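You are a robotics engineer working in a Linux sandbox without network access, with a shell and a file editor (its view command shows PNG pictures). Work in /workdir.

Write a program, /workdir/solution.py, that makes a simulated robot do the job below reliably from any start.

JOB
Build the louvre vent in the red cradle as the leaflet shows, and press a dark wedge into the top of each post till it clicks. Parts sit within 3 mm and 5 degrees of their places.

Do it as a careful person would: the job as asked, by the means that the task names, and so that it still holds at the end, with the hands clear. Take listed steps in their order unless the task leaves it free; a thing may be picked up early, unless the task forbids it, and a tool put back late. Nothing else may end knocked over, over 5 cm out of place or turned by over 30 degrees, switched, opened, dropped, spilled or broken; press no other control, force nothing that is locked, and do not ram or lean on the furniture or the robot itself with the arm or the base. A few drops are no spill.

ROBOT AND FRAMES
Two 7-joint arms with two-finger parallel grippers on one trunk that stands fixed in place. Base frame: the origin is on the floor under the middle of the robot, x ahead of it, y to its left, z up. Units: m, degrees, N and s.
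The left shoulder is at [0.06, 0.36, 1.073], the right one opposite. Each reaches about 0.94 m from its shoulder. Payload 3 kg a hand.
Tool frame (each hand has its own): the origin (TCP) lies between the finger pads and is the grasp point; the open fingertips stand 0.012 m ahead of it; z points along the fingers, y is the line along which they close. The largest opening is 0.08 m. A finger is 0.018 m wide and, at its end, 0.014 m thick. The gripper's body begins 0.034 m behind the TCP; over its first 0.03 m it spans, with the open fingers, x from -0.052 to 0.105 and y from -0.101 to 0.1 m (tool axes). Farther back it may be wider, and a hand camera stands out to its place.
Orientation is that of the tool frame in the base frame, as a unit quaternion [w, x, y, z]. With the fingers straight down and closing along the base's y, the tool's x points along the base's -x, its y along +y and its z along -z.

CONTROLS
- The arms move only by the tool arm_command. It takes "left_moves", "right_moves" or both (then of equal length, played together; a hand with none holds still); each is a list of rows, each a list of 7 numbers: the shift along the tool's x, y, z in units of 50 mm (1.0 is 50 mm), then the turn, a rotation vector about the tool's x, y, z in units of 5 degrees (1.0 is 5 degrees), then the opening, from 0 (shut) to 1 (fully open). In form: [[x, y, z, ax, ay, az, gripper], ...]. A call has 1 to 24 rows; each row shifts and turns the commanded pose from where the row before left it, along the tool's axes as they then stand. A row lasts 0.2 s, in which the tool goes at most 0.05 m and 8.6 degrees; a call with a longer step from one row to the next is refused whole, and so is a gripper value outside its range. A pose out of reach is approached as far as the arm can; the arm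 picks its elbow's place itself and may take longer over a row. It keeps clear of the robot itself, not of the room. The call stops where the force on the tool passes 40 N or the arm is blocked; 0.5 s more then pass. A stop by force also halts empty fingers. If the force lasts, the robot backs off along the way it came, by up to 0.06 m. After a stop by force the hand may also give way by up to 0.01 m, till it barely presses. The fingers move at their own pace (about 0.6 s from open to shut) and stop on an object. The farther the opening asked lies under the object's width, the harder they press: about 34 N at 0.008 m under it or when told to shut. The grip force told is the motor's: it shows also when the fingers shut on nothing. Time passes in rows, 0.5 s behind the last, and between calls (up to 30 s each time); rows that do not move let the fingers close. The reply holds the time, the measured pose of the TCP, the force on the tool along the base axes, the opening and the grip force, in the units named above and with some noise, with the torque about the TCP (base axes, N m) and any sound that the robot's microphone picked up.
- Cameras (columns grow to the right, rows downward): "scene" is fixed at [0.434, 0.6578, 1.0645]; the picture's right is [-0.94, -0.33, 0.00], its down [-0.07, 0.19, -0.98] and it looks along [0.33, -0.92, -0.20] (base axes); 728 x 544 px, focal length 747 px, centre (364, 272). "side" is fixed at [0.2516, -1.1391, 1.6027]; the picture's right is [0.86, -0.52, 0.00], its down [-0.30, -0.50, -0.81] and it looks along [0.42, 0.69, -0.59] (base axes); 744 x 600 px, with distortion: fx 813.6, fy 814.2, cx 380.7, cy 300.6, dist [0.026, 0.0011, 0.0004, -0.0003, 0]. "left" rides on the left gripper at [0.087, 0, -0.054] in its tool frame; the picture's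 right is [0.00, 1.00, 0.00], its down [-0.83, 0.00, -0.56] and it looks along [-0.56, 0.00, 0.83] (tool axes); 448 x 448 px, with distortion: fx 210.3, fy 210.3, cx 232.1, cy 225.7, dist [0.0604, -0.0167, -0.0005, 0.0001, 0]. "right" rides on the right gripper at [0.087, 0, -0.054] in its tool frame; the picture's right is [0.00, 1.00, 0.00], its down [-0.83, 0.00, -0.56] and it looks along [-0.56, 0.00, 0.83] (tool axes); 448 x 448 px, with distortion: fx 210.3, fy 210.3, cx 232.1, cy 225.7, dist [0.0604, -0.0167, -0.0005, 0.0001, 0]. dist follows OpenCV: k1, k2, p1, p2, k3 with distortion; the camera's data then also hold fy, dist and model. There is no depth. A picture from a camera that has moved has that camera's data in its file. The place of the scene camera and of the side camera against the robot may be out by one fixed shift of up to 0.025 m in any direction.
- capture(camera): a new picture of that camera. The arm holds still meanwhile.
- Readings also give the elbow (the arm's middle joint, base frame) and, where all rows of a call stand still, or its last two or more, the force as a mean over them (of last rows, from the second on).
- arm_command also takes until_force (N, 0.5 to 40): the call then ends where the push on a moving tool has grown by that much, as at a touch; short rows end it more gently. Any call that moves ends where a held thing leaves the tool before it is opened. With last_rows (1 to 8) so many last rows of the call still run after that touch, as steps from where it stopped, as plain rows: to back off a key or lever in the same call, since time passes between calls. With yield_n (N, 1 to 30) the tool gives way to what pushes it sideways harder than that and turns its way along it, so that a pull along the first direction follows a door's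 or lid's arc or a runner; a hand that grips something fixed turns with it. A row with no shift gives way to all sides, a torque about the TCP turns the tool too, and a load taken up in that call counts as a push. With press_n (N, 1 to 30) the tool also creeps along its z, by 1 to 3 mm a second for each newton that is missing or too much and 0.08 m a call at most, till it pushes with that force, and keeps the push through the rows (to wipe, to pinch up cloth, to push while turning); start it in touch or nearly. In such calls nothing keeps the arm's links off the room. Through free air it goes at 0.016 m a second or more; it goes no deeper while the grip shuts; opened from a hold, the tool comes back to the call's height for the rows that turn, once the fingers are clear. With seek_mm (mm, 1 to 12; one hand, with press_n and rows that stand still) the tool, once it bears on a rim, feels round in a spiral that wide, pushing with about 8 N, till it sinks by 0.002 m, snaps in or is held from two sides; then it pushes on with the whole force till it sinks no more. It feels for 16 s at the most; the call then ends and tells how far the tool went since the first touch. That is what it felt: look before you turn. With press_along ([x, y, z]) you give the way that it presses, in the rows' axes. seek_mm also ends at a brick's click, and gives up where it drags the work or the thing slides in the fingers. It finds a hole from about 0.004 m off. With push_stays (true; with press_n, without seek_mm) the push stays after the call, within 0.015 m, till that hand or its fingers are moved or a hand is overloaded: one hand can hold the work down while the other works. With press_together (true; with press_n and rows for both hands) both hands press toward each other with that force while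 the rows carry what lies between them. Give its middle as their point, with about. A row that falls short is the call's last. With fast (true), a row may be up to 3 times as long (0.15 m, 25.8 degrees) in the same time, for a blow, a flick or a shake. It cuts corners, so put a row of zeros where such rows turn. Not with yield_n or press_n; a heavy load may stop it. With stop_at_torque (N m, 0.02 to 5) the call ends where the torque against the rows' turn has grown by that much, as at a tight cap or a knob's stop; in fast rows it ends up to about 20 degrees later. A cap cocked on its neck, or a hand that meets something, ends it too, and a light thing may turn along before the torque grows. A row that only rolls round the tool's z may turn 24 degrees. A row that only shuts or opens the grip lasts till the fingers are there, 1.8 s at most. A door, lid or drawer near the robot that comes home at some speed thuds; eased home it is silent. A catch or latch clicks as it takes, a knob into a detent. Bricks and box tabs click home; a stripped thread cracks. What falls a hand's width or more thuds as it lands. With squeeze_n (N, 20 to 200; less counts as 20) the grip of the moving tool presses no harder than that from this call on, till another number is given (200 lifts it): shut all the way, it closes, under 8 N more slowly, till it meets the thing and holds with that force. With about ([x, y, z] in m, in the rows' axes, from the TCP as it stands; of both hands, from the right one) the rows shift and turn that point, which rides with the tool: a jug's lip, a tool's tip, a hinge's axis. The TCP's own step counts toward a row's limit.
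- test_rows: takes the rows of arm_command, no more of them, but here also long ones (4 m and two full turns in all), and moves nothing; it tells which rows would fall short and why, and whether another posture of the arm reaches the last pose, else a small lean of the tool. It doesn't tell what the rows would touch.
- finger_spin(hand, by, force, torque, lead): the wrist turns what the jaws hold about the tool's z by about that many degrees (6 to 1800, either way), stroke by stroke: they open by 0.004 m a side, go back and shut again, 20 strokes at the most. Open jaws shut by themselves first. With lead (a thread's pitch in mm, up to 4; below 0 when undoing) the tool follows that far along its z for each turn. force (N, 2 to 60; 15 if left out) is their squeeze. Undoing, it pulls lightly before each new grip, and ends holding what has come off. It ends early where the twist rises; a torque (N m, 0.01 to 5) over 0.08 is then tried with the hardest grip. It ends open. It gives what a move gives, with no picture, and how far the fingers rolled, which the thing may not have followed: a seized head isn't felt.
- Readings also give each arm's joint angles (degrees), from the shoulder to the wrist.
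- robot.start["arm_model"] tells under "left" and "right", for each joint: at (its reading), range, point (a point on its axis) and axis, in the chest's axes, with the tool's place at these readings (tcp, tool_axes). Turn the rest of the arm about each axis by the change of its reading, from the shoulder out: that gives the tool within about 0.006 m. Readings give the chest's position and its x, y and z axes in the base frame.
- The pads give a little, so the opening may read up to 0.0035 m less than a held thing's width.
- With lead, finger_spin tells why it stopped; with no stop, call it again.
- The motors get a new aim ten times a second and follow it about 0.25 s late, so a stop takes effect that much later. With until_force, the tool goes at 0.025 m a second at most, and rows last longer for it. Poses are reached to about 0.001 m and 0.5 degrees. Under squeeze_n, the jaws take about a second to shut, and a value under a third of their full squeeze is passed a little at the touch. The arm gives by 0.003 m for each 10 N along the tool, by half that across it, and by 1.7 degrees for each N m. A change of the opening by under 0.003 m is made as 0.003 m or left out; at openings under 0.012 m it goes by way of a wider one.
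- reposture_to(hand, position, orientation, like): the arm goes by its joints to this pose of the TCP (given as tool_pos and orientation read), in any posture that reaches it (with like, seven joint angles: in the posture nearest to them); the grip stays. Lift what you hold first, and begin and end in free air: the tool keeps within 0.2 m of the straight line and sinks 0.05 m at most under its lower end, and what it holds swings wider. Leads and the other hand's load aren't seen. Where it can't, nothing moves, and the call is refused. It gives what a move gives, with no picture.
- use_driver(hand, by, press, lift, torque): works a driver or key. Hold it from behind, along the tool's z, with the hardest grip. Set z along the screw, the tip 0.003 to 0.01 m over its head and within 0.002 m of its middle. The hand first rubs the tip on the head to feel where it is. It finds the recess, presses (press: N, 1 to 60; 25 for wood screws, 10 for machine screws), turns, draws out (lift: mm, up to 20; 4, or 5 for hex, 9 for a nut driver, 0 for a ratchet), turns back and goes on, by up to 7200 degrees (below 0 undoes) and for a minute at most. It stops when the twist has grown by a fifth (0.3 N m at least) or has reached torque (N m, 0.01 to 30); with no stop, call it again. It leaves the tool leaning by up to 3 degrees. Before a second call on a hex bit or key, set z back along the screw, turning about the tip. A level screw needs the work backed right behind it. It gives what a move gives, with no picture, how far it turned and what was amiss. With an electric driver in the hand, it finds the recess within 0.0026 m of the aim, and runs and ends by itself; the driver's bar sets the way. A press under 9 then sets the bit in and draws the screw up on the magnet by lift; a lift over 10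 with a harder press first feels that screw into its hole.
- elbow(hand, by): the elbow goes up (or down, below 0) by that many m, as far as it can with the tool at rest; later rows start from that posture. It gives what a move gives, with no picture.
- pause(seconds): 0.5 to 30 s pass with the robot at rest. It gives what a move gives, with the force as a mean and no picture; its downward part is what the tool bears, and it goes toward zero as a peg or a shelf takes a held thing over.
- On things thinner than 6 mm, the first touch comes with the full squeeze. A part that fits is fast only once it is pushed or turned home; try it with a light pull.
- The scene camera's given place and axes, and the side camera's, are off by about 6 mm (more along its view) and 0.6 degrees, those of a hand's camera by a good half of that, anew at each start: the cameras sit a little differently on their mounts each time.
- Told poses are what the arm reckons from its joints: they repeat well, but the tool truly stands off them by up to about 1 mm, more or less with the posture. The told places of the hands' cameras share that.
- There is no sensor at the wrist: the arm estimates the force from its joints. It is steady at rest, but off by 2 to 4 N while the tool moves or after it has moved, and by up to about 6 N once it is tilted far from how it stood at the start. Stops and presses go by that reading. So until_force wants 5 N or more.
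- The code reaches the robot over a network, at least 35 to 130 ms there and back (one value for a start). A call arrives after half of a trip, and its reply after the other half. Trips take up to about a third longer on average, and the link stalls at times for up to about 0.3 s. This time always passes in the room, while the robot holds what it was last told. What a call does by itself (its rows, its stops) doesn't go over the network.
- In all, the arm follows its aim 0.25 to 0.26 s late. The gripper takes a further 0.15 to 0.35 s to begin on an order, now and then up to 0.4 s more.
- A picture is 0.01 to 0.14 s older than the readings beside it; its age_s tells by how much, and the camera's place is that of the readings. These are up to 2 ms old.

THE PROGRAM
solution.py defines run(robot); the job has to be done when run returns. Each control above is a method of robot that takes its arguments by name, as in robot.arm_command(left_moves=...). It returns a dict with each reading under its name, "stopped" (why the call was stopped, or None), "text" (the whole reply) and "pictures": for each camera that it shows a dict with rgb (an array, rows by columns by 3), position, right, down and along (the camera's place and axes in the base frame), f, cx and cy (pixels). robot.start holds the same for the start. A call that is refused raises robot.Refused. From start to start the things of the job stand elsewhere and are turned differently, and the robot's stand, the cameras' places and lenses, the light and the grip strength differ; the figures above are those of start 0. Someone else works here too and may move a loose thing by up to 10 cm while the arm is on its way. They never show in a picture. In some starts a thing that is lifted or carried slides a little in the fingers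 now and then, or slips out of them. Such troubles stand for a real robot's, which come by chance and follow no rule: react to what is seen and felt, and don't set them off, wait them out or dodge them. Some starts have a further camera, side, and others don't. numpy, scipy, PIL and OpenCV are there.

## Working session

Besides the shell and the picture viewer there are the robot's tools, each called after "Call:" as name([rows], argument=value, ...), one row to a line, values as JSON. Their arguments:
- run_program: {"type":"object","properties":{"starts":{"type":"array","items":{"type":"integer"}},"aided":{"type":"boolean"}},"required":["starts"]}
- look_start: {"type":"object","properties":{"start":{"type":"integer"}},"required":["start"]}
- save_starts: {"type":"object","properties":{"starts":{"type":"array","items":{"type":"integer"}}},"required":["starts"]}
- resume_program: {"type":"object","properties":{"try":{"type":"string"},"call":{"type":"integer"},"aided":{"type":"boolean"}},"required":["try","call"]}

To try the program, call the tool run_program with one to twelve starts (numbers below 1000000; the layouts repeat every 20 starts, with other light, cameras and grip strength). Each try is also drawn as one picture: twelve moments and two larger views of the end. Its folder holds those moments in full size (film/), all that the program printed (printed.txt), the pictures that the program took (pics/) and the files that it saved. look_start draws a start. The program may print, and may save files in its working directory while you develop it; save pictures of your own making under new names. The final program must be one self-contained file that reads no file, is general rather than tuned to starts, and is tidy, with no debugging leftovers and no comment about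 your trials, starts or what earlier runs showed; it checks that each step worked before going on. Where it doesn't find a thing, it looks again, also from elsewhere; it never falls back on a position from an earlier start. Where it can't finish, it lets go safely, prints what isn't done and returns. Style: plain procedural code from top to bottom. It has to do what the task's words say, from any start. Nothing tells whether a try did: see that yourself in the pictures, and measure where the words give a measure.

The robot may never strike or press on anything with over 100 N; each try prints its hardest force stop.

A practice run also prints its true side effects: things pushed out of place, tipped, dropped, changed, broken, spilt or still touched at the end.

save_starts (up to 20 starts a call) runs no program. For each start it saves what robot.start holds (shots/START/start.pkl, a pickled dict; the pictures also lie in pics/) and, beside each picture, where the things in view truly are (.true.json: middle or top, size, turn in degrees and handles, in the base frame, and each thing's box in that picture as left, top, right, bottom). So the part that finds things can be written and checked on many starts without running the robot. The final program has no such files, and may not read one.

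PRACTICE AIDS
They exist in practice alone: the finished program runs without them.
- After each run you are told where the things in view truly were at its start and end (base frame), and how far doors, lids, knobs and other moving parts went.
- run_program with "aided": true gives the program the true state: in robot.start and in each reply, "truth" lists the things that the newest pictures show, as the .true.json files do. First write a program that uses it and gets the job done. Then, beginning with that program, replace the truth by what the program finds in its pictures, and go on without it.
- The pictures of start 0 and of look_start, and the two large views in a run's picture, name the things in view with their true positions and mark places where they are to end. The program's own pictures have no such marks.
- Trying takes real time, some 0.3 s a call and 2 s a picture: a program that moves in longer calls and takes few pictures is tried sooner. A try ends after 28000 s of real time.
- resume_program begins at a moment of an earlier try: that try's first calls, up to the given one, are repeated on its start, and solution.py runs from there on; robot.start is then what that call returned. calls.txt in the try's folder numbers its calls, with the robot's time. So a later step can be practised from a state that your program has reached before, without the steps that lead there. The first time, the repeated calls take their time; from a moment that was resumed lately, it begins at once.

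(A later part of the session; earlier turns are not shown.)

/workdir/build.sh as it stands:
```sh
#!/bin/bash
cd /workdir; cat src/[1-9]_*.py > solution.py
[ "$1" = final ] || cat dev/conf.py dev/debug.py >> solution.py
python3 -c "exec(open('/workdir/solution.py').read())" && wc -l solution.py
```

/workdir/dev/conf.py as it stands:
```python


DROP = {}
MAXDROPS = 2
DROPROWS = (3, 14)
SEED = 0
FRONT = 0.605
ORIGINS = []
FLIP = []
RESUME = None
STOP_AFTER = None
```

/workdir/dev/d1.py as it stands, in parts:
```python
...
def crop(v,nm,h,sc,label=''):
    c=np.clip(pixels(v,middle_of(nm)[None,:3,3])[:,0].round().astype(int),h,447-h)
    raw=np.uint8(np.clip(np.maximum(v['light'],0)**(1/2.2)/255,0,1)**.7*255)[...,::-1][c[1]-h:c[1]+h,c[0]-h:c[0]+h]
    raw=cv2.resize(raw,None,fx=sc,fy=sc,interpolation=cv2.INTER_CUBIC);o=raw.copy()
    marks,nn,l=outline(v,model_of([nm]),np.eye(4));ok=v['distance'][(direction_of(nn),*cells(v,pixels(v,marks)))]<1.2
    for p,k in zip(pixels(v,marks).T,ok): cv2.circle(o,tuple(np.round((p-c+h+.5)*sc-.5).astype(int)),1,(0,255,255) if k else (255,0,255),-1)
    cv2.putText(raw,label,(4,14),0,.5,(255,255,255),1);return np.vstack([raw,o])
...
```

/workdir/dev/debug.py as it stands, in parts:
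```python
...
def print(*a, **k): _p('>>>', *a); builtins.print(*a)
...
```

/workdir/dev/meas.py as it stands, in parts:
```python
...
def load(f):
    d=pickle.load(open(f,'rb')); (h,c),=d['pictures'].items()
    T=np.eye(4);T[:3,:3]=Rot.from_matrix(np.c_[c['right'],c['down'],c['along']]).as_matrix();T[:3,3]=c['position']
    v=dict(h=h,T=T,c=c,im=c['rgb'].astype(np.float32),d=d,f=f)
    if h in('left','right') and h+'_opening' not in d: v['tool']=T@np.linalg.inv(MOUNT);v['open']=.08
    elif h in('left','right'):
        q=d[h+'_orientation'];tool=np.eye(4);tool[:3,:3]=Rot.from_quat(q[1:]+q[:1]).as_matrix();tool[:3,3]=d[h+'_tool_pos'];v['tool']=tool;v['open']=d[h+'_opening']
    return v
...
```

Call:
run_program(starts=[340,341,342,343,344,345,346,347,348,349])

```text
start 340: the program ran to its end; ended at 508 s after 247 calls; force stops 0; side effects: none; picture: runs/039_start340/film.png
truly, at the start (base frame, m): red vent cradle middle [0.732, -0.197, 0.755], turned -159.0 degrees; dark bottom rail middle [0.705, -0.459, 0.76], turned -13.0 degrees; light top rail middle [0.824, -0.595, 0.759], turned -178.0 degrees; pale slat middle [0.78, 0.154, 0.804], turned -41.0 degrees; pale slat middle [0.783, 0.111, 0.804], turned -41.0 degrees; pale slat middle [0.786, 0.067, 0.804], turned -41.0 degrees; pale slat middle [0.789, 0.023, 0.804], turned -41.0 degrees; pale slat middle [0.792, -0.021, 0.804], turned -41.0 degrees; tenoned post middle [0.7, 0.151, 0.812], turned -86.0 degrees; tenoned post middle [0.712, -0.028, 0.812], turned -86.0 degrees; dark wedge middle [0.705, 0.086, 0.773], turned -86.0 degrees; dark wedge middle [0.708, 0.037, 0.773], turned -86.0 degrees; slat rack middle [0.746, 0.064, 0.754], turned -86.0 degrees; orange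 work shirt middle [0.723, 0.43, 0.751], its own corners (two of the hem, then the upper outer ends) [[0.88, 0.475, 0.748], [0.881, 0.383, 0.75], [0.778, 0.33, 0.75], [0.778, 0.53, 0.75]], the middle of its top edge [0.906, 0.43, 0.742], 29% lying open
truly, at the end (base frame, m): red vent cradle middle [0.732, -0.197, 0.755], turned -159.0 degrees; dark bottom rail middle [0.732, -0.197, 0.773], turned 21.0 degrees; light top rail middle [0.732, -0.197, 0.876], turned -159.0 degrees; pale slat middle [0.795, -0.173, 0.825], turned -114.0 degrees; pale slat middle [0.7, -0.209, 0.825], turned -114.0 degrees; pale slat middle [0.763, -0.185, 0.825], turned -114.0 degrees; pale slat middle [0.732, -0.197, 0.825], turned -114.0 degrees; pale slat middle [0.668, -0.222, 0.825], turned 66.0 degrees; tenoned post middle [0.626, -0.238, 0.829], turned 21.0 degrees; tenoned post middle [0.837, -0.157, 0.829], turned -159.0 degrees; dark wedge middle [0.626, -0.238, 0.892], turned -159.0 degrees; dark wedge middle [0.837, -0.157, 0.892], turned -160.0 degrees; orange work shirt middle [0.723, 0.43, 0.751], its own corners (two of the hem, then the upper outer ends) [[0.88, 0.475, 0.748], [0.881, 0.383, 0.75], [0.778, 0.33, 0.75], [0.778, 0.53, 0.75]], the middle of its top edge [0.906, 0.43, 0.742], 29% lying open
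truly, parts that move: brown spares carton back bottom flap turns from 90 (shut) to 0 (open) degrees: 0 at the start, 0 to 0 on the way, 0 at the end
the wedge has slipped out of the fingers
The vent is built.

start 341: the program ran to its end; ended at 401 s after 193 calls; force stops 0; side effects: none; picture: runs/039_start341/film.png
truly, at the start (base frame, m): red vent cradle middle [0.703, -0.249, 0.755], turned 134.0 degrees; dark bottom rail middle [0.741, -0.49, 0.762], turned -7.0 degrees; light top rail middle [0.769, -0.62, 0.759], turned 162.0 degrees; pale slat middle [0.765, 0.159, 0.804], turned -47.0 degrees; pale slat middle [0.763, 0.115, 0.804], turned -47.0 degrees; pale slat middle [0.762, 0.072, 0.804], turned -47.0 degrees; pale slat middle [0.76, 0.028, 0.804], turned -47.0 degrees; pale slat middle [0.758, -0.016, 0.804], turned -47.0 degrees; tenoned post middle [0.685, 0.164, 0.812], turned -92.0 degrees; tenoned post middle [0.678, -0.016, 0.812], turned -92.0 degrees; dark wedge middle [0.683, 0.099, 0.773], turned -92.0 degrees; dark wedge middle [0.681, 0.049, 0.773], turned -92.0 degrees; slat rack middle [0.722, 0.073, 0.754], turned -92.0 degrees; orange work shirt middle [0.723, 0.43, 0.751], its own corners (two of the hem, then the upper outer ends) [[0.88, 0.475, 0.748], [0.881, 0.383, 0.75], [0.778, 0.33, 0.75], [0.778, 0.53, 0.75]], the middle of its top edge [0.906, 0.43, 0.742], 29% lying open
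truly, at the end (base frame, m): red vent cradle middle [0.703, -0.249, 0.755], turned 134.0 degrees; dark bottom rail middle [0.703, -0.249, 0.773], turned -46.0 degrees; light top rail middle [0.703, -0.249, 0.876], turned 134.0 degrees; pale slat middle [0.656, -0.2, 0.825], turned -1.0 degrees; pale slat middle [0.679, -0.225, 0.825], turned -1.0 degrees; pale slat middle [0.726, -0.274, 0.825], turned 179.0 degrees; pale slat middle [0.703, -0.249, 0.825], turned 179.0 degrees; pale slat middle [0.75, -0.298, 0.825], turned -1.0 degrees; tenoned post middle [0.781, -0.331, 0.829], turned -46.0 degrees; tenoned post middle [0.624, -0.168, 0.829], turned 134.0 degrees; dark wedge middle [0.624, -0.168, 0.892], turned -46.0 degrees; dark wedge middle [0.781, -0.331, 0.892], turned 134.0 degrees; orange work shirt middle [0.723, 0.43, 0.751], its own corners (two of the hem, then the upper outer ends) [[0.88, 0.475, 0.748], [0.881, 0.383, 0.75], [0.778, 0.33, 0.75], [0.778, 0.53, 0.75]], the middle of its top edge [0.906, 0.43, 0.742], 29% lying open; vent rail board middle [0.735, -0.532, 0.744], turned -97.0 degrees
The vent is built.

start 342: the program ran to its end; ended at 467 s after 226 calls; force stops 0; side effects: none; picture: runs/039_start342/film.png
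truly, at the start (base frame, m): red vent cradle middle [0.708, -0.182, 0.755], turned 111.0 degrees; dark bottom rail middle [0.709, -0.426, 0.762], turned 179.0 degrees; light top rail middle [0.712, -0.539, 0.759], turned -164.0 degrees; pale slat middle [0.779, 0.253, 0.804], turned -49.0 degrees; pale slat middle [0.776, 0.209, 0.804], turned -49.0 degrees; pale slat middle [0.773, 0.165, 0.804], turned -49.0 degrees; pale slat middle [0.769, 0.122, 0.804], turned -49.0 degrees; pale slat middle [0.766, 0.078, 0.804], turned -49.0 degrees; tenoned post middle [0.699, 0.261, 0.812], turned -94.0 degrees; tenoned post middle [0.686, 0.081, 0.812], turned -94.0 degrees; dark wedge middle [0.695, 0.196, 0.773], turned -94.0 degrees; dark wedge middle [0.691, 0.146, 0.773], turned -94.0 degrees; slat rack middle [0.733, 0.168, 0.754], turned -94.0 degrees; vent rail board middle [0.736, -0.462, 0.744], turned -93.0 degrees; orange work shirt middle [0.723, 0.53, 0.751], its own corners (two of the hem, then the upper outer ends) [[0.881, 0.575, 0.748], [0.881, 0.483, 0.75], [0.778, 0.43, 0.75], [0.778, 0.63, 0.75]], the middle of its top edge [0.906, 0.53, 0.742], 29% lying open
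truly, at the end (base frame, m): red vent cradle middle [0.708, -0.182, 0.755], turned 111.0 degrees; dark bottom rail middle [0.708, -0.182, 0.773], turned 111.0 degrees; light top rail middle [0.708, -0.182, 0.876], turned 111.0 degrees; pale slat middle [0.72, -0.214, 0.825], turned -24.0 degrees; pale slat middle [0.732, -0.246, 0.825], turned -24.0 degrees; pale slat middle [0.683, -0.119, 0.825], turned -24.0 degrees; pale slat middle [0.708, -0.182, 0.825], turned 156.0 degrees; pale slat middle [0.696, -0.15, 0.825], turned -24.0 degrees; tenoned post middle [0.667, -0.077, 0.829], turned -69.0 degrees; tenoned post middle [0.748, -0.288, 0.829], turned 111.0 degrees; dark wedge middle [0.667, -0.077, 0.892], turned -69.0 degrees; dark wedge middle [0.748, -0.288, 0.892], turned 111.0 degrees; vent rail board middle [0.736, -0.462, 0.744], turned -93.0 degrees
The vent is built.

start 343: the program ran to its end; ended at 565 s after 282 calls; force stops 0; side effects: none; picture: runs/039_start343/film.png
truly, at the start (base frame, m): red vent cradle middle [0.789, -0.163, 0.755], turned -28.0 degrees; dark bottom rail middle [0.813, -0.499, 0.762], turned -8.0 degrees; light top rail middle [0.802, -0.582, 0.759], turned -8.0 degrees; pale slat middle [0.81, 0.213, 0.804], turned -45.0 degrees; pale slat middle [0.81, 0.169, 0.804], turned -45.0 degrees; pale slat middle [0.81, 0.125, 0.804], turned -45.0 degrees; pale slat middle [0.81, 0.081, 0.804], turned -45.0 degrees; pale slat middle [0.81, 0.037, 0.804], turned -45.0 degrees; tenoned post middle [0.826, 0.329, 0.762], turned -92.0 degrees; tenoned post middle [0.73, 0.035, 0.812], turned -90.0 degrees; dark wedge middle [0.73, 0.15, 0.773], turned -90.0 degrees; dark wedge middle [0.73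, 0.1, 0.773], turned -90.0 degrees; orange work shirt middle [0.773, 0.481, 0.75], its own corners (two of the hem, then the upper outer ends) [[0.93, 0.525, 0.749], [0.931, 0.436, 0.749], [0.829, 0.382, 0.749], [0.828, 0.58, 0.75]], the middle of its top edge [0.956, 0.481, 0.742], 29% lying open; slat rack middle [0.77, 0.125, 0.754], turned -90.0 degrees
truly, at the end (base frame, m): red vent cradle middle [0.789, -0.163, 0.755], turned -28.0 degrees; dark bottom rail middle [0.789, -0.163, 0.773], turned -28.0 degrees; light top rail middle [0.789, -0.163, 0.876], turned -28.0 degrees; pale slat middle [0.849, -0.195, 0.825], turned -163.0 degrees; pale slat middle [0.789, -0.163, 0.825], turned 17.0 degrees; pale slat middle [0.759, -0.147, 0.825], turned 17.0 degrees; pale slat middle [0.729, -0.131, 0.825], turned -163.0 degrees; pale slat middle [0.819, -0.179, 0.825], turned -163.0 degrees; tenoned post middle [0.889, -0.216, 0.829], turned -28.0 degrees; tenoned post middle [0.689, -0.11, 0.829], turned -28.0 degrees; dark wedge middle [0.689, -0.11, 0.892], turned -28.0 degrees; dark wedge middle [0.889, -0.216, 0.892], turned 151.0 degrees
truly, parts that move: brown spares carton left bottom flap turns from 90 (shut) to 0 (open) degrees: 0 at the start, 0 to 0 on the way, 0 at the end
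The vent is built.

start 344: the program ran to its end; ended at 405 s after 195 calls; force stops 0; side effects: none; picture: runs/039_start344/film.png
truly, at the start (base frame, m): red vent cradle middle [0.714, -0.189, 0.755], turned 179.0 degrees; dark bottom rail middle [0.778, -0.429, 0.762], turned -2.0 degrees; light top rail middle [0.719, -0.537, 0.759], turned -175.0 degrees; pale slat middle [0.756, 0.265, 0.804], turned -46.0 degrees; pale slat middle [0.756, 0.221, 0.804], turned -46.0 degrees; pale slat middle [0.755, 0.177, 0.804], turned -46.0 degrees; pale slat middle [0.754, 0.133, 0.804], turned -46.0 degrees; pale slat middle [0.754, 0.089, 0.804], turned -46.0 degrees; tenoned post middle [0.676, 0.268, 0.812], turned -91.0 degrees; tenoned post middle [0.674, 0.088, 0.812], turned -91.0 degrees; dark wedge middle [0.675, 0.203, 0.773], turned -91.0 degrees; dark wedge middle [0.675, 0.153, 0.773], turned -91.0 degrees; slat rack middle [0.715, 0.177, 0.754], turned -91.0 degrees; vent rail board middle [0.776, -0.471, 0.744], turned -92.0 degrees
truly, at the end (base frame, m): red vent cradle middle [0.714, -0.189, 0.755], turned 179.0 degrees; dark bottom rail middle [0.714, -0.189, 0.773], turned -1.0 degrees; light top rail middle [0.714, -0.189, 0.876], turned 179.0 degrees; pale slat middle [0.748, -0.19, 0.825], turned 44.0 degrees; pale slat middle [0.68, -0.188, 0.825], turned 44.0 degrees; pale slat middle [0.646, -0.188, 0.825], turned 44.0 degrees; pale slat middle [0.782, -0.19, 0.825], turned -136.0 degrees; pale slat middle [0.714, -0.189, 0.825], turned -136.0 degrees; tenoned post middle [0.601, -0.187, 0.829], turned -1.0 degrees; tenoned post middle [0.827, -0.191, 0.829], turned 179.0 degrees; dark wedge middle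 [0.601, -0.187, 0.892], turned -1.0 degrees; dark wedge middle [0.827, -0.191, 0.892], turned 178.0 degrees; orange work shirt middle [0.723, 0.53, 0.751], its own corners (two of the hem, then the upper outer ends) [[0.881, 0.575, 0.748], [0.881, 0.483, 0.75], [0.778, 0.43, 0.75], [0.778, 0.63, 0.75]], the middle of its top edge [0.906, 0.53, 0.742], 29% lying open
The vent is built.

start 345: the program ran to its end; ended at 694 s after 333 calls; force stops 0; side effects: none; picture: runs/039_start345/film.png
truly, at the start (base frame, m): red vent cradle middle [0.808, -0.195, 0.755], turned -157.0 degrees; dark bottom rail middle [0.825, -0.395, 0.762], turned 7.0 degrees; light top rail middle [0.782, -0.486, 0.759], turned 7.0 degrees; pale slat middle [0.845, 0.256, 0.804], turned -54.0 degrees; pale slat middle [0.838, 0.213, 0.804], turned -54.0 degrees; pale slat middle [0.83, 0.169, 0.804], turned -54.0 degrees; pale slat middle [0.823, 0.126, 0.804], turned -54.0 degrees; pale slat middle [0.816, 0.082, 0.804], turned -54.0 degrees; tenoned post middle [0.766, 0.271, 0.812], turned -99.0 degrees; tenoned post middle [0.699, -0.009, 0.753], turned 132.0 degrees; dark wedge middle [0.756, 0.207, 0.773], turned -99.0 degrees; dark wedge middle [0.747, 0.158, 0.773], turned -99.0 degrees; vent rail board middle [0.777, -0.444, 0.744], turned -83.0 degrees; slat rack middle [0.791, 0.176, 0.754], turned -99.0 degrees
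truly, at the end (base frame, m): red vent cradle middle [0.808, -0.195, 0.755], turned -157.0 degrees; dark bottom rail middle [0.808, -0.195, 0.773], turned 23.0 degrees; light top rail middle [0.808, -0.195, 0.876], turned 23.0 degrees; pale slat middle [0.839, -0.182, 0.825], turned -112.0 degrees; pale slat middle [0.87, -0.168, 0.825], turned -112.0 degrees; pale slat middle [0.777, -0.209, 0.825], turned -112.0 degrees; pale slat middle [0.808, -0.195, 0.825], turned -112.0 degrees; pale slat middle [0.746, -0.222, 0.825], turned -112.0 degrees; tenoned post middle [0.705, -0.24, 0.829], turned 23.0 degrees; tenoned post middle [0.912, -0.15, 0.829], turned 23.0 degrees; dark wedge middle [0.705, -0.24, 0.892], turned -157.0 degrees; dark wedge middle [0.912, -0.15, 0.892], turned 24.0 degrees
The vent is built.

start 346: the program ran to its end; ended at 391 s after 199 calls; force stops 0; side effects: none; picture: runs/039_start346/film.png
truly, at the start (base frame, m): red vent cradle middle [0.75, -0.058, 0.755], turned -173.0 degrees; dark bottom rail middle [0.721, -0.321, 0.762], turned 13.0 degrees; light top rail middle [0.769, -0.448, 0.759], turned -8.0 degrees; pale slat middle [0.781, 0.302, 0.804], turned -46.0 degrees; pale slat middle [0.78, 0.258, 0.804], turned -46.0 degrees; pale slat middle [0.78, 0.214, 0.804], turned -46.0 degrees; pale slat middle [0.779, 0.17, 0.804], turned -46.0 degrees; pale slat middle [0.778, 0.126, 0.804], turned -46.0 degrees; tenoned post middle [0.701, 0.306, 0.812], turned -91.0 degrees; tenoned post middle [0.698, 0.126, 0.812], turned -91.0 degrees; dark wedge middle [0.7, 0.241, 0.773], turned -91.0 degrees; dark wedge middle [0.699, 0.191, 0.773], turned -91.0 degrees; slat rack middle [0.74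, 0.215, 0.754], turned -91.0 degrees; orange work shirt middle [0.723, 0.58, 0.751], its own corners (two of the hem, then the upper outer ends) [[0.881, 0.625, 0.748], [0.881, 0.533, 0.75], [0.778, 0.48, 0.75], [0.778, 0.68, 0.75]], the middle of its top edge [0.906, 0.58, 0.742], 29% lying open; vent rail board middle [0.775, -0.407, 0.744], turned -98.0 degrees
truly, at the end (base frame, m): red vent cradle middle [0.75, -0.058, 0.755], turned -173.0 degrees; dark bottom rail middle [0.75, -0.058, 0.773], turned 7.0 degrees; light top rail middle [0.75, -0.059, 0.876], turned 7.0 degrees; pale slat middle [0.75, -0.058, 0.825], turned 52.0 degrees; pale slat middle [0.784, -0.054, 0.825], turned 52.0 degrees; pale slat middle [0.683, -0.067, 0.825], turned -128.0 degrees; pale slat middle [0.716, -0.063, 0.825], turned 52.0 degrees; pale slat middle [0.818, -0.05, 0.825], turned -128.0 degrees; tenoned post middle [0.638, -0.073, 0.829], turned 7.0 degrees; tenoned post middle [0.862, -0.044, 0.829], turned -173.0 degrees; dark wedge middle [0.638, -0.073, 0.892], turned 8.0 degrees; dark wedge middle [0.862, -0.044, 0.892], turned -173.0 degrees; orange work shirt middle [0.723, 0.58, 0.751], its own corners (two of the hem, then the upper outer ends) [[0.881, 0.625, 0.748], [0.881, 0.533, 0.75], [0.778, 0.48, 0.75], [0.778, 0.68, 0.75]], the middle of its top edge [0.906, 0.58, 0.742], 29% lying open
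truly, parts that move: brown spares carton back bottom flap turns from 90 (shut) to 0 (open) degrees: 0 at the start, 0 to 0 on the way, 0 at the end
The vent is built.

start 347: the program ran to its end; ended at 398 s after 196 calls; force stops 0; side effects: none; picture: runs/039_start347/film.png
truly, at the start (base frame, m): red vent cradle middle [0.744, -0.164, 0.755], turned -166.0 degrees; dark bottom rail middle [0.811, -0.448, 0.762], turned 11.0 degrees; light top rail middle [0.827, -0.53, 0.759], turned 11.0 degrees; pale slat middle [0.75, 0.245, 0.804], turned -43.0 degrees; pale slat middle [0.752, 0.201, 0.804], turned -43.0 degrees; pale slat middle [0.753, 0.157, 0.804], turned -43.0 degrees; pale slat middle [0.755, 0.113, 0.804], turned -43.0 degrees; pale slat middle [0.757, 0.07, 0.804], turned -43.0 degrees; tenoned post middle [0.67, 0.244, 0.812], turned -88.0 degrees; tenoned post middle [0.677, 0.064, 0.812], turned -88.0 degrees; dark wedge middle [0.673, 0.179, 0.773], turned -88.0 degrees; dark wedge middle [0.674, 0.129, 0.773], turned -88.0 degrees; slat rack middle [0.713, 0.156, 0.754], turned -88.0 degrees
truly, at the end (base frame, m): red vent cradle middle [0.744, -0.164, 0.755], turned -166.0 degrees; dark bottom rail middle [0.744, -0.164, 0.773], turned 14.0 degrees; light top rail middle [0.744, -0.164, 0.876], turned 14.0 degrees; pale slat middle [0.678, -0.181, 0.825], turned 59.0 degrees; pale slat middle [0.744, -0.164, 0.825], turned 59.0 degrees; pale slat middle [0.81, -0.147, 0.825], turned -121.0 degrees; pale slat middle [0.777, -0.156, 0.825], turned -121.0 degrees; pale slat middle [0.711, -0.172, 0.825], turned -121.0 degrees; tenoned post middle [0.635, -0.192, 0.829], turned 14.0 degrees; tenoned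 post middle [0.854, -0.136, 0.829], turned 14.0 degrees; dark wedge middle [0.635, -0.192, 0.892], turned 14.0 degrees; dark wedge middle [0.854, -0.136, 0.892], turned -166.0 degrees; orange work shirt middle [0.723, 0.53, 0.751], its own corners (two of the hem, then the upper outer ends) [[0.88, 0.576, 0.748], [0.88, 0.484, 0.75], [0.778, 0.43, 0.75], [0.778, 0.631, 0.75]], the middle of its top edge [0.906, 0.53, 0.742], 29% lying open
The vent is built.

start 348: the program ran to its end; ended at 582 s after 265 calls; force stops 0; side effects: none; picture: runs/039_start348/film.png
truly, at the start (base frame, m): red vent cradle middle [0.758, -0.16, 0.755], turned 71.0 degrees; dark bottom rail middle [0.836, -0.406, 0.762], turned 173.0 degrees; light top rail middle [0.882, -0.54, 0.758], turned -2.0 degrees; pale slat middle [0.814, 0.257, 0.804], turned -45.0 degrees; pale slat middle [0.814, 0.213, 0.804], turned -45.0 degrees; pale slat middle [0.813, 0.169, 0.804], turned -45.0 degrees; pale slat middle [0.813, 0.125, 0.804], turned -45.0 degrees; pale slat middle [0.813, 0.081, 0.804], turned -45.0 degrees; tenoned post middle [0.631, 0.137, 0.753], turned -179.0 degrees; tenoned post middle [0.733, 0.079, 0.812], turned -90.0 degrees; dark wedge middle [0.733, 0.194, 0.773], turned -90.0 degrees; dark wedge middle [0.733, 0.144, 0.773], turned -90.0 degrees; slat rack middle [0.773, 0.169, 0.754], turned -90.0 degrees; vent rail board middle [0.808, -0.457, 0.744], turned -87.0 degrees
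truly, at the end (base frame, m): red vent cradle middle [0.758, -0.16, 0.755], turned 71.0 degrees; dark bottom rail middle [0.758, -0.161, 0.773], turned -109.0 degrees; light top rail middle [0.758, -0.161, 0.876], turned 71.0 degrees; pale slat middle [0.735, -0.225, 0.825], turned -64.0 degrees; pale slat middle [0.747, -0.193, 0.825], turned -64.0 degrees; pale slat middle [0.758, -0.161, 0.825], turned -64.0 degrees; pale slat middle [0.78, -0.096, 0.825], turned -64.0 degrees; pale slat middle [0.769, -0.128, 0.825], turned -64.0 degrees; tenoned post middle [0.795, -0.054, 0.829], turned 71.0 degrees; tenoned post middle [0.72, -0.267, 0.829], turned -109.0 degrees; dark wedge middle [0.72, -0.267, 0.892], turned -108.0 degrees; dark wedge middle [0.795, -0.054, 0.892], turned -110.0 degrees; vent rail board middle [0.673, -0.405, 0.744], turned -91.0 degrees
the slat has slipped out of the fingers
The vent is built.

start 349: the program ran to its end; ended at 468 s after 218 calls; force stops 0; side effects: none; picture: runs/039_start349/film.png
truly, at the start (base frame, m): red vent cradle middle [0.717, -0.081, 0.755], turned -85.0 degrees; dark bottom rail middle [0.76, -0.319, 0.76], turned 16.0 degrees; light top rail middle [0.727, -0.464, 0.759], turned -20.0 degrees; pale slat middle [0.774, 0.311, 0.804], turned -47.0 degrees; pale slat middle [0.772, 0.267, 0.804], turned -47.0 degrees; pale slat middle [0.771, 0.223, 0.804], turned -47.0 degrees; pale slat middle [0.769, 0.179, 0.804], turned -47.0 degrees; pale slat middle [0.767, 0.135, 0.804], turned -47.0 degrees; tenoned post middle [0.694, 0.316, 0.812], turned -92.0 degrees; tenoned post middle [0.687, 0.136, 0.812], turned -92.0 degrees; dark wedge middle [0.692, 0.251, 0.773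], turned -92.0 degrees; dark wedge middle [0.69, 0.201, 0.773], turned -92.0 degrees; slat rack middle [0.731, 0.224, 0.754], turned -92.0 degrees; vent rail board middle [0.724, -0.413, 0.744], turned -87.0 degrees; orange work shirt middle [0.723, 0.58, 0.751], its own corners (two of the hem, then the upper outer ends) [[0.88, 0.626, 0.748], [0.88, 0.534, 0.75], [0.778, 0.48, 0.75], [0.778, 0.681, 0.75]], the middle of its top edge [0.906, 0.58, 0.742], 29% lying open; louvre vent leaflet middle [1.047, -0.148, 0.873], turned -94.0 degrees
truly, at the end (base frame, m): red vent cradle middle [0.717, -0.081, 0.755], turned -85.0 degrees; dark bottom rail middle [0.717, -0.081, 0.773], turned 95.0 degrees; light top rail middle [0.717, -0.081, 0.876], turned 95.0 degrees; pale slat middle [0.723, -0.149, 0.825], turned -40.0 degrees; pale slat middle [0.717, -0.081, 0.825], turned 140.0 degrees; pale slat middle [0.711, -0.013, 0.825], turned -40.0 degrees; pale slat middle [0.714, -0.047, 0.825], turned -40.0 degrees; pale slat middle [0.72, -0.115, 0.825], turned -40.0 degrees; tenoned post middle [0.707, 0.031, 0.829], turned -85.0 degrees; tenoned post middle [0.727, -0.194, 0.829], turned -85.0 degrees; dark wedge middle [0.707, 0.031, 0.892], turned -84.0 degrees; dark wedge middle [0.727, -0.194, 0.892], turned -85.0 degrees; vent rail board middle [0.724, -0.413, 0.744], turned -87.0 degrees; orange work shirt middle [0.723, 0.58, 0.751], its own corners (two of the hem, then the upper outer ends) [[0.88, 0.626, 0.748], [0.88, 0.534, 0.75], [0.778, 0.48, 0.75], [0.778, 0.681, 0.75]], the middle of its top edge [0.906, 0.58, 0.742], 29% lying open
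truly, parts that move: brown spares carton right bottom flap turns from 90 (shut) to 0 (open) degrees: -0 at the start, -0 to -0 on the way, -0 at the end
The vent is built.
```

View /workdir/runs/039_start348/film.png

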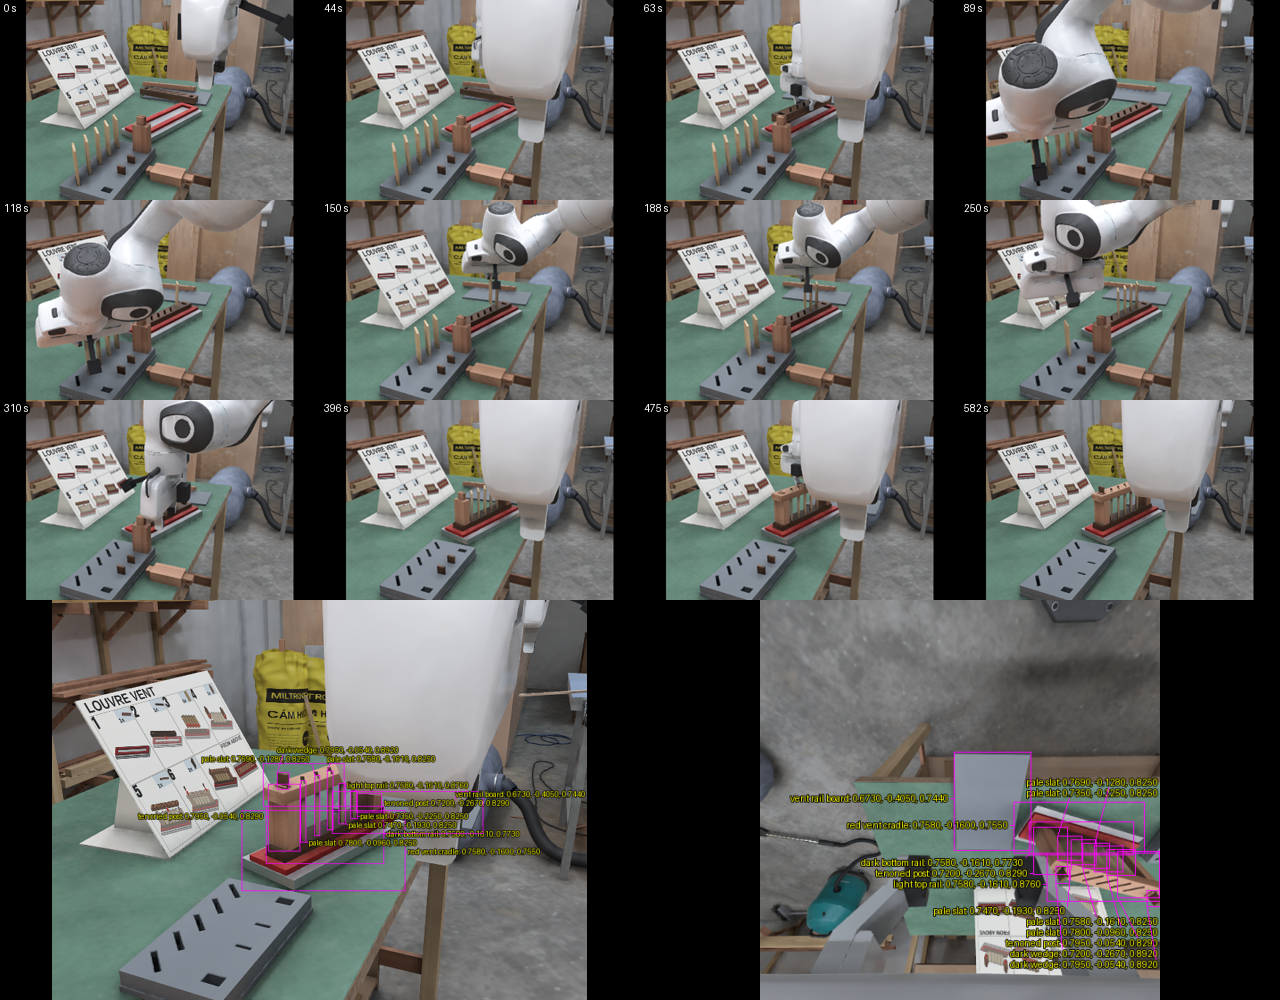

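```bash
cd /workdir && ls runs/039_start348 runs/039_start348/film | head -40; python3 - <<'EOF'
import json,glob
for f in sorted(glob.glob('/workdir/shots/8/pics/*.true.json')+glob.glob('/workdir/shots/108/pics/*.true.json')):
    for t in json.load(open(f))['things']:
        if 'board' in t['name']: print(f[-30:],t['name'],t['centre'],t['size'],t['yaw'])
EOF
```

```text
runs/039_start348:
calls.txt
film
film.png
pics
printed.txt
solution.py

runs/039_start348/film:
00_0s.png
01_44s.png
02_63s.png
03_89s.png
04_118s.png
05_150s.png
06_188s.png
07_250s.png
08_310s.png
09_396s.png
10_475s.png
11_582s.png
```

```bash
cd /workdir && python3 - <<'EOF'
from PIL import Image
import glob
fs=sorted(glob.glob('runs/039_start348/film/*.png'))
ims=[Image.open(f) for f in fs]
w,h=ims[0].size; print(w,h)
box=(int(w*.38),int(h*.33),int(w*.85),int(h*.62))
cr=[i.crop(box).resize(((box[2]-box[0])*3//2,(box[3]-box[1])*3//2)) for i in ims[:9]]
W,H=cr[0].size
m=Image.new('RGB',(W*3,H*3))
for k,c in enumerate(cr): m.paste(c,((k%3)*W,(k//3)*H))
m.save('/tmp/m.jpg',quality=90)
EOF
ls runs/039_start348/pics | head -30; head -32 runs/039_start348/calls.txt | tr '\n' ';'
```

```text
640 400
000_left.json
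000_left.png
000_right.json
000_right.png
000_scene.json
000_scene.png
000_side.json
000_side.png
002_right.json
002_right.png
004_left.json
004_left.png
008_left.json
008_left.png
011_left.json
011_left.png
014_left.json
014_left.png
018_right.json
018_right.png
020_right.json
020_right.png
028_right.json
028_right.png
031_right.json
031_right.png
035_right.json
035_right.png
038_right.json
038_right.png
1 1.1 s arm_command;2 1.2 s capture;3 2.8 s arm_command;4 2.9 s capture;5 13.5 s arm_command;6 15.2 s arm_command;7 15.3 s capture;8 23.9 s arm_command;9 24.0 s capture;10 38.1 s arm_command;11 38.3 s capture;12 41.1 s arm_command;13 43.6 s arm_command;14 43.8 s capture;15 47.1 s arm_command;16 47.3 s capture;17 48.3 s arm_command;18 50.7 s arm_command;19 52.5 s arm_command;20 53.7 s arm_command;21 56.4 s arm_command;22 56.6 s capture;23 62.7 s arm_command;24 62.9 s capture;25 65.4 s arm_command;26 68.2 s arm_command;27 68.4 s capture;28 69.8 s arm_command;29 70.8 s arm_command;30 71.0 s capture;31 75.8 s arm_command;32 79.2 s arm_command;
```

View /tmp/m.jpg

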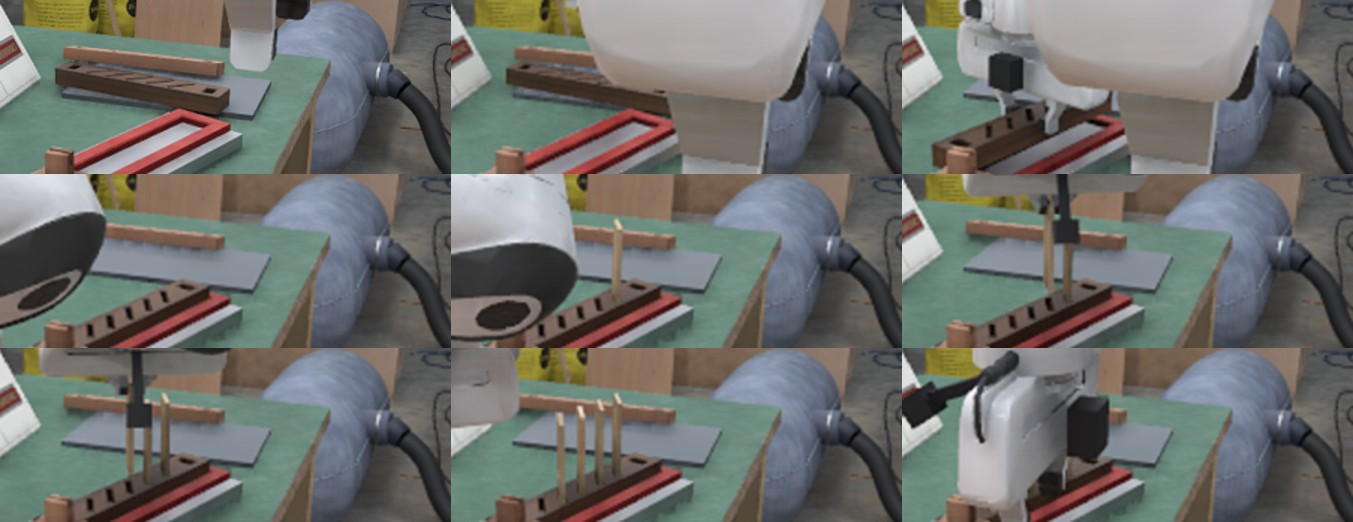

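```bash
cd /workdir && python3 - <<'EOF'
import glob,json
from PIL import Image, ImageDraw
calls={int(l.split()[0]):l.split()[1] for l in open('runs/039_start348/calls.txt') if l[0].isdigit()}
fs=[f for f in sorted(glob.glob('runs/039_start348/pics/*_right.png'))]
sel=[]
for f in fs:
    j=json.load(open(f[:-4]+'.json')); n=int(f.split('/')[-1][:3])
    if j['position'][1]<-.3: sel.append(f); print(n,[round(x,3) for x in j['position']])
W=448;m=Image.new('RGB',(W*4,W*((len(sel)+3)//4)))
for k,f in enumerate(sel):
    im=Image.open(f).convert('RGB');ImageDraw.Draw(im).text((5,5),f[-14:],fill=(255,255,0)); m.paste(im,((k%4)*W,(k//4)*W))
m.resize((m.width*3//4,m.height*3//4)).save('/tmp/m.jpg',quality=90)
EOF
sed -n '180,235p' runs/039_start348/calls.txt | tr '\n' ';'
```

```text
2 [0.573, -0.3, 1.174]
18 [0.756, -0.391, 0.956]
20 [0.753, -0.389, 0.862]
209 [0.692, -0.359, 1.036]
211 [0.688, -0.355, 0.934]
215 [0.692, -0.359, 0.895]
219 [0.692, -0.358, 0.929]
228 [0.527, -0.457, 1.021]
230 [0.59, -0.464, 0.973]
232 [0.59, -0.464, 0.851]
296 [0.688, -0.364, 0.966]
297 [0.688, -0.364, 0.966]
304 [0.686, -0.363, 0.951]
180 395.6 s arm_command;181 395.7 s capture;182 397.5 s arm_command;183 398.6 s arm_command;184 399.4 s arm_command;185 399.6 s capture;186 407.0 s arm_command;187 409.6 s arm_command;188 411.2 s arm_command;189 416.7 s arm_command;190 420.9 s arm_command;191 422.2 s arm_command;192 427.4 s arm_command;193 427.6 s capture;194 432.4 s arm_command;195 432.6 s capture;196 435.7 s arm_command;197 435.9 s capture;198 436.8 s arm_command;199 439.3 s arm_command;200 441.2 s arm_command;201 442.4 s arm_command;202 445.7 s arm_command;203 445.8 s capture;204 453.3 s arm_command;205 453.4 s capture;206 456.0 s arm_command;207 474.9 s arm_command;208 475.0 s capture;209 477.3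 s arm_command;210 478.3 s arm_command;211 479.2 s arm_command;212 479.3 s capture;213 485.4 s arm_command;214 485.5 s capture;215 488.8 s arm_command;216 489.0 s capture;217 490.0 s arm_command;218 492.2 s arm_command;219 493.5 s arm_command;220 494.6 s arm_command;221 497.7 s arm_command;222 497.9 s capture;223 501.9 s capture;224 505.7 s arm_command;225 508.7 s arm_command;226 509.9 s arm_command;227 511.0 s arm_command;228 511.1 s capture;229 515.3 s arm_command;230 518.5 s arm_command;231 518.6 s capture;232 521.6 s arm_command;233 521.8 s capture;234 522.8 s arm_command;235 525.0 s arm_command;
```

View /tmp/m.jpg

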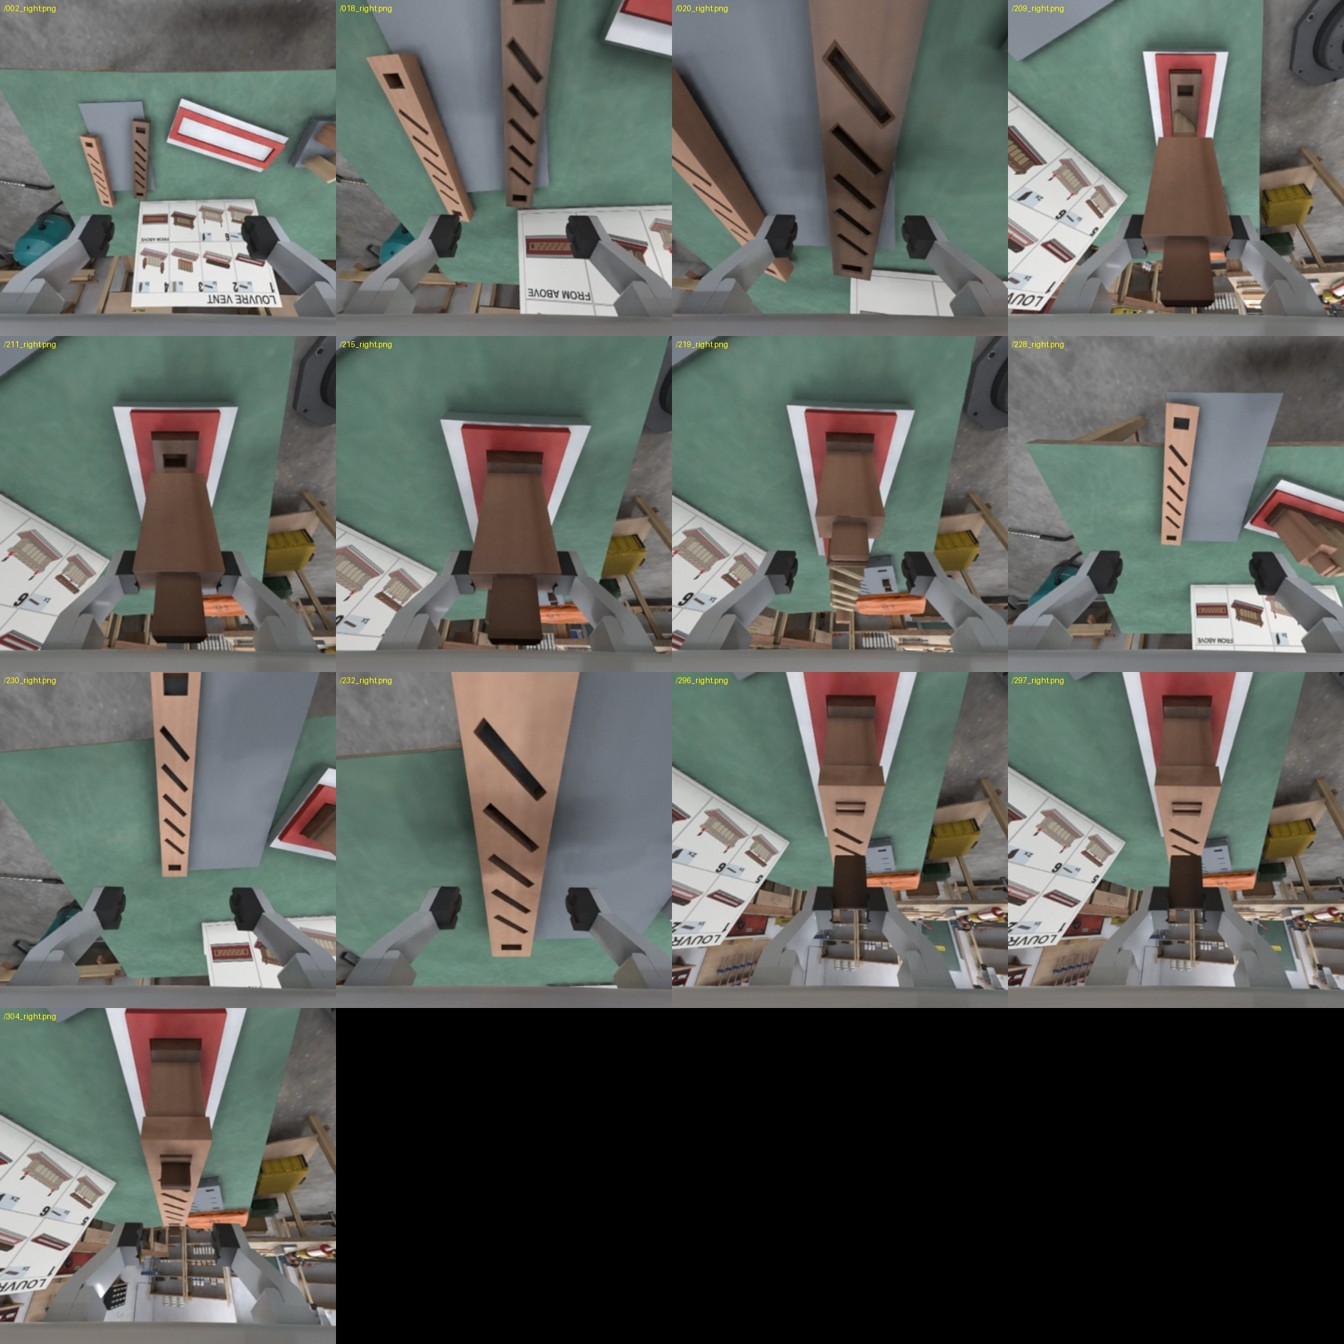

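```bash
cd /workdir && for d in $(ls -d runs/*_start*); do s=${d##*start}; if [ $((s%20)) = 8 ] && [ -f $d/log.txt ]; then echo "$d: $(grep -h 'PICK.*top rail\|SLIDE.*rail\|PUSH.*rail' $d/log.txt | cut -c1-120 | tr '\n' '|')"; fi; done; echo; grep -l "SLIDE.*rail" runs/*/log.txt; python3 - <<'EOF'
import json,glob
for k in range(20):
    out={}
    for f in glob.glob(f'/workdir/shots/{k}/pics/*.true.json')+glob.glob(f'/workdir/shots/{k+100}/pics/*.true.json'):
        for t in json.load(open(f))['things']:
            if 'rail' in t['name']: out[t['name'][:14]]=([round(x,3) for x in t['centre'][:2]],t['yaw'],t['size'] if 'board' in t['name'] else '')
    print(k,out)
EOF
```

```text
runs/009_start28: 
runs/010_start48: 
runs/011_start68: PICK 166 t=313 top rail right w44 lean -8 x40 open 0.066 [0.8803 -0.5380 0.7500|2.0 -20.3 175.9]|
runs/014_start68: PICK 170 t=325 top rail right w44 lean -8 x-40 z18 [0.8846 -0.5422 0.7442|10.4 -0.0 -1.8]|
runs/017_start48: PICK 185 t=364 top rail right w44 lean -8 x40 z18 [0.8816 -0.5371 0.7448|0.4 -15.9 177.7]|
runs/021_start208: PICK 187 t=396 top rail right w44 lean -8 x40 z18 [0.8804 -0.5413 0.7424|1.6 -16.2 176.9]|PICK 328 t=675 top rail right w44 lean -8 x60 z18 [0.8930 -0.5456 0.7522|1.9 -39.1 163.3]|PICK 486 t=990 top rail right w44 lean -8 x60 z18 [0.8826 -0.5428 0.7535|0.1 -40.3 167.4]|
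runs/023_start208: PICK 2 t=415 top rail right w20 lean 0 x-60 z10 [0.8800 -0.5261 0.7609|90.5 -1.9 -2.9]|
runs/025_start208: PICK 2 t=415 top rail right w20 lean 21 x50 z10 [0.8791 -0.5460 0.7608|4.0 125.4 126.6]|PICK 23 t=462 top rail left w20 lean -8 x0 z10 [0.7292 0.0392 0.7732|91.8 1.6 5.0]|PICK 37 t=484 top rail left w44 lean -140 x-40 z-1 [0.7271 0.0435 0.7585|177.2 -2.4 0.3]|
runs/026_start208: PICK 2 t=415 top rail right w20 lean -8 x-50 z10 [0.8801 -0.5261 0.7606|90.5 -2.0 -2.9]|PICK 16 t=442 top rail right w44 lean -8 x-40 z18 [0.8838 -0.5491 0.7386|0.8 0.7 15.1]|
runs/027_start228: SLIDE 11 bottom rail right [0.8833 -0.3671 0.7621|145.5 -63.7 47.3] [0.8135 -0.4315 0.7621|145.5 -63.7 47.3]|
runs/031_start288: PICK 212 t=407 top rail right w44 lean -8 x-40 z18 [0.8839 -0.5414 0.7435|6.8 0.3 -2.8]|
runs/035_start328: 

runs/027_start228/log.txt
runs/028_start230/log.txt
runs/028_start234/log.txt
runs/028_start241/log.txt
runs/029_start261/log.txt
0 {'dark bottom ra': ([0.705, -0.459], -13.0, ''), 'light top rail': ([0.824, -0.594], -178.0, '')}
1 {'dark bottom ra': ([0.741, -0.49], -7.0, ''), 'light top rail': ([0.769, -0.62], 162.0, ''), 'vent rail boar': ([0.735, -0.532], -97.0, [0.16, 0.29, 0.009])}
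2 {'dark bottom ra': ([0.709, -0.426], 179.0, ''), 'light top rail': ([0.712, -0.539], -164.0, ''), 'vent rail boar': ([0.736, -0.462], -93.0, [0.16, 0.29, 0.009])}
3 {'dark bottom ra': ([0.813, -0.499], -8.0, ''), 'light top rail': ([0.802, -0.582], -8.0, ''), 'vent rail boar': ([0.808, -0.54], -98.0, [0.16, 0.29, 0.009])}
4 {'dark bottom ra': ([0.778, -0.429], -2.0, ''), 'light top rail': ([0.719, -0.537], -175.0, ''), 'vent rail boar': ([0.776, -0.471], -92.0, [0.16, 0.29, 0.009])}
5 {'dark bottom ra': ([0.825, -0.395], 7.0, ''), 'light top rail': ([0.782, -0.486], 7.0, ''), 'vent rail boar': ([0.777, -0.444], -83.0, [0.16, 0.29, 0.009])}
6 {'dark bottom ra': ([0.721, -0.321], 13.0, ''), 'light top rail': ([0.769, -0.448], -8.0, ''), 'vent rail boar': ([0.775, -0.407], -98.0, [0.16, 0.29, 0.009])}
7 {'dark bottom ra': ([0.811, -0.448], 11.0, ''), 'light top rail': ([0.827, -0.531], 11.0, ''), 'vent rail boar': ([0.819, -0.49], -79.0, [0.16, 0.29, 0.009])}
8 {'dark bottom ra': ([0.836, -0.406], 173.0, ''), 'light top rail': ([0.882, -0.54], -2.0, '')}
9 {'dark bottom ra': ([0.76, -0.319], 16.0, ''), 'light top rail': ([0.726, -0.465], -20.0, ''), 'vent rail boar': ([0.724, -0.413], -87.0, [0.16, 0.29, 0.009])}
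10 {'dark bottom ra': ([0.747, -0.416], 173.0, ''), 'light top rail': ([0.854, -0.533], 170.0, '')}
11 {'dark bottom ra': ([0.792, -0.269], 13.0, ''), 'light top rail': ([0.776, -0.393], 11.0, ''), 'vent rail boar': ([0.768, -0.352], -79.0, [0.16, 0.29, 0.009])}
12 {'dark bottom ra': ([0.739, -0.516], 22.0, ''), 'light top rail': ([0.77, -0.594], 22.0, ''), 'vent rail boar': ([0.755, -0.555], -68.0, [0.16, 0.29, 0.009])}
13 {'dark bottom ra': ([0.832, -0.417], 179.0, ''), 'light top rail': ([0.765, -0.536], -14.0, ''), 'vent rail boar': ([0.759, -0.442], -98.0, [0.16, 0.29, 0.009])}
14 {'dark bottom ra': ([0.781, -0.373], -14.0, ''), 'light top rail': ([0.76, -0.455], -14.0, ''), 'vent rail boar': ([0.77, -0.414], -104.0, [0.16, 0.29, 0.009])}
15 {'dark bottom ra': ([0.825, -0.338], -173.0, ''), 'light top rail': ([0.891, -0.488], -168.0, ''), 'vent rail boar': ([0.802, -0.411], -90.0, [0.16, 0.29, 0.009])}
16 {'dark bottom ra': ([0.825, -0.521], 170.0, ''), 'light top rail': ([0.702, -0.605], -3.0, ''), 'vent rail boar': ([0.738, -0.536], -91.0, [0.16, 0.29, 0.009])}
17 {'dark bottom ra': ([0.814, -0.422], -18.0, ''), 'light top rail': ([0.741, -0.474], 163.0, '')}
18 {'dark bottom ra': ([0.8, -0.462], -9.0, ''), 'light top rail': ([0.84, -0.585], 151.0, ''), 'vent rail boar': ([0.794, -0.503], -99.0, [0.16, 0.29, 0.009])}
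19 {'dark bottom ra': ([0.779, -0.474], -5.0, ''), 'light top rail': ([0.772, -0.558], -5.0, ''), 'vent rail boar': ([0.776, -0.516], -95.0, [0.16, 0.29, 0.009])}
```

```bash
cd /workdir && cp solution.py bak/solution_039.py && ./build.sh
```

```text
1756 solution.py
```

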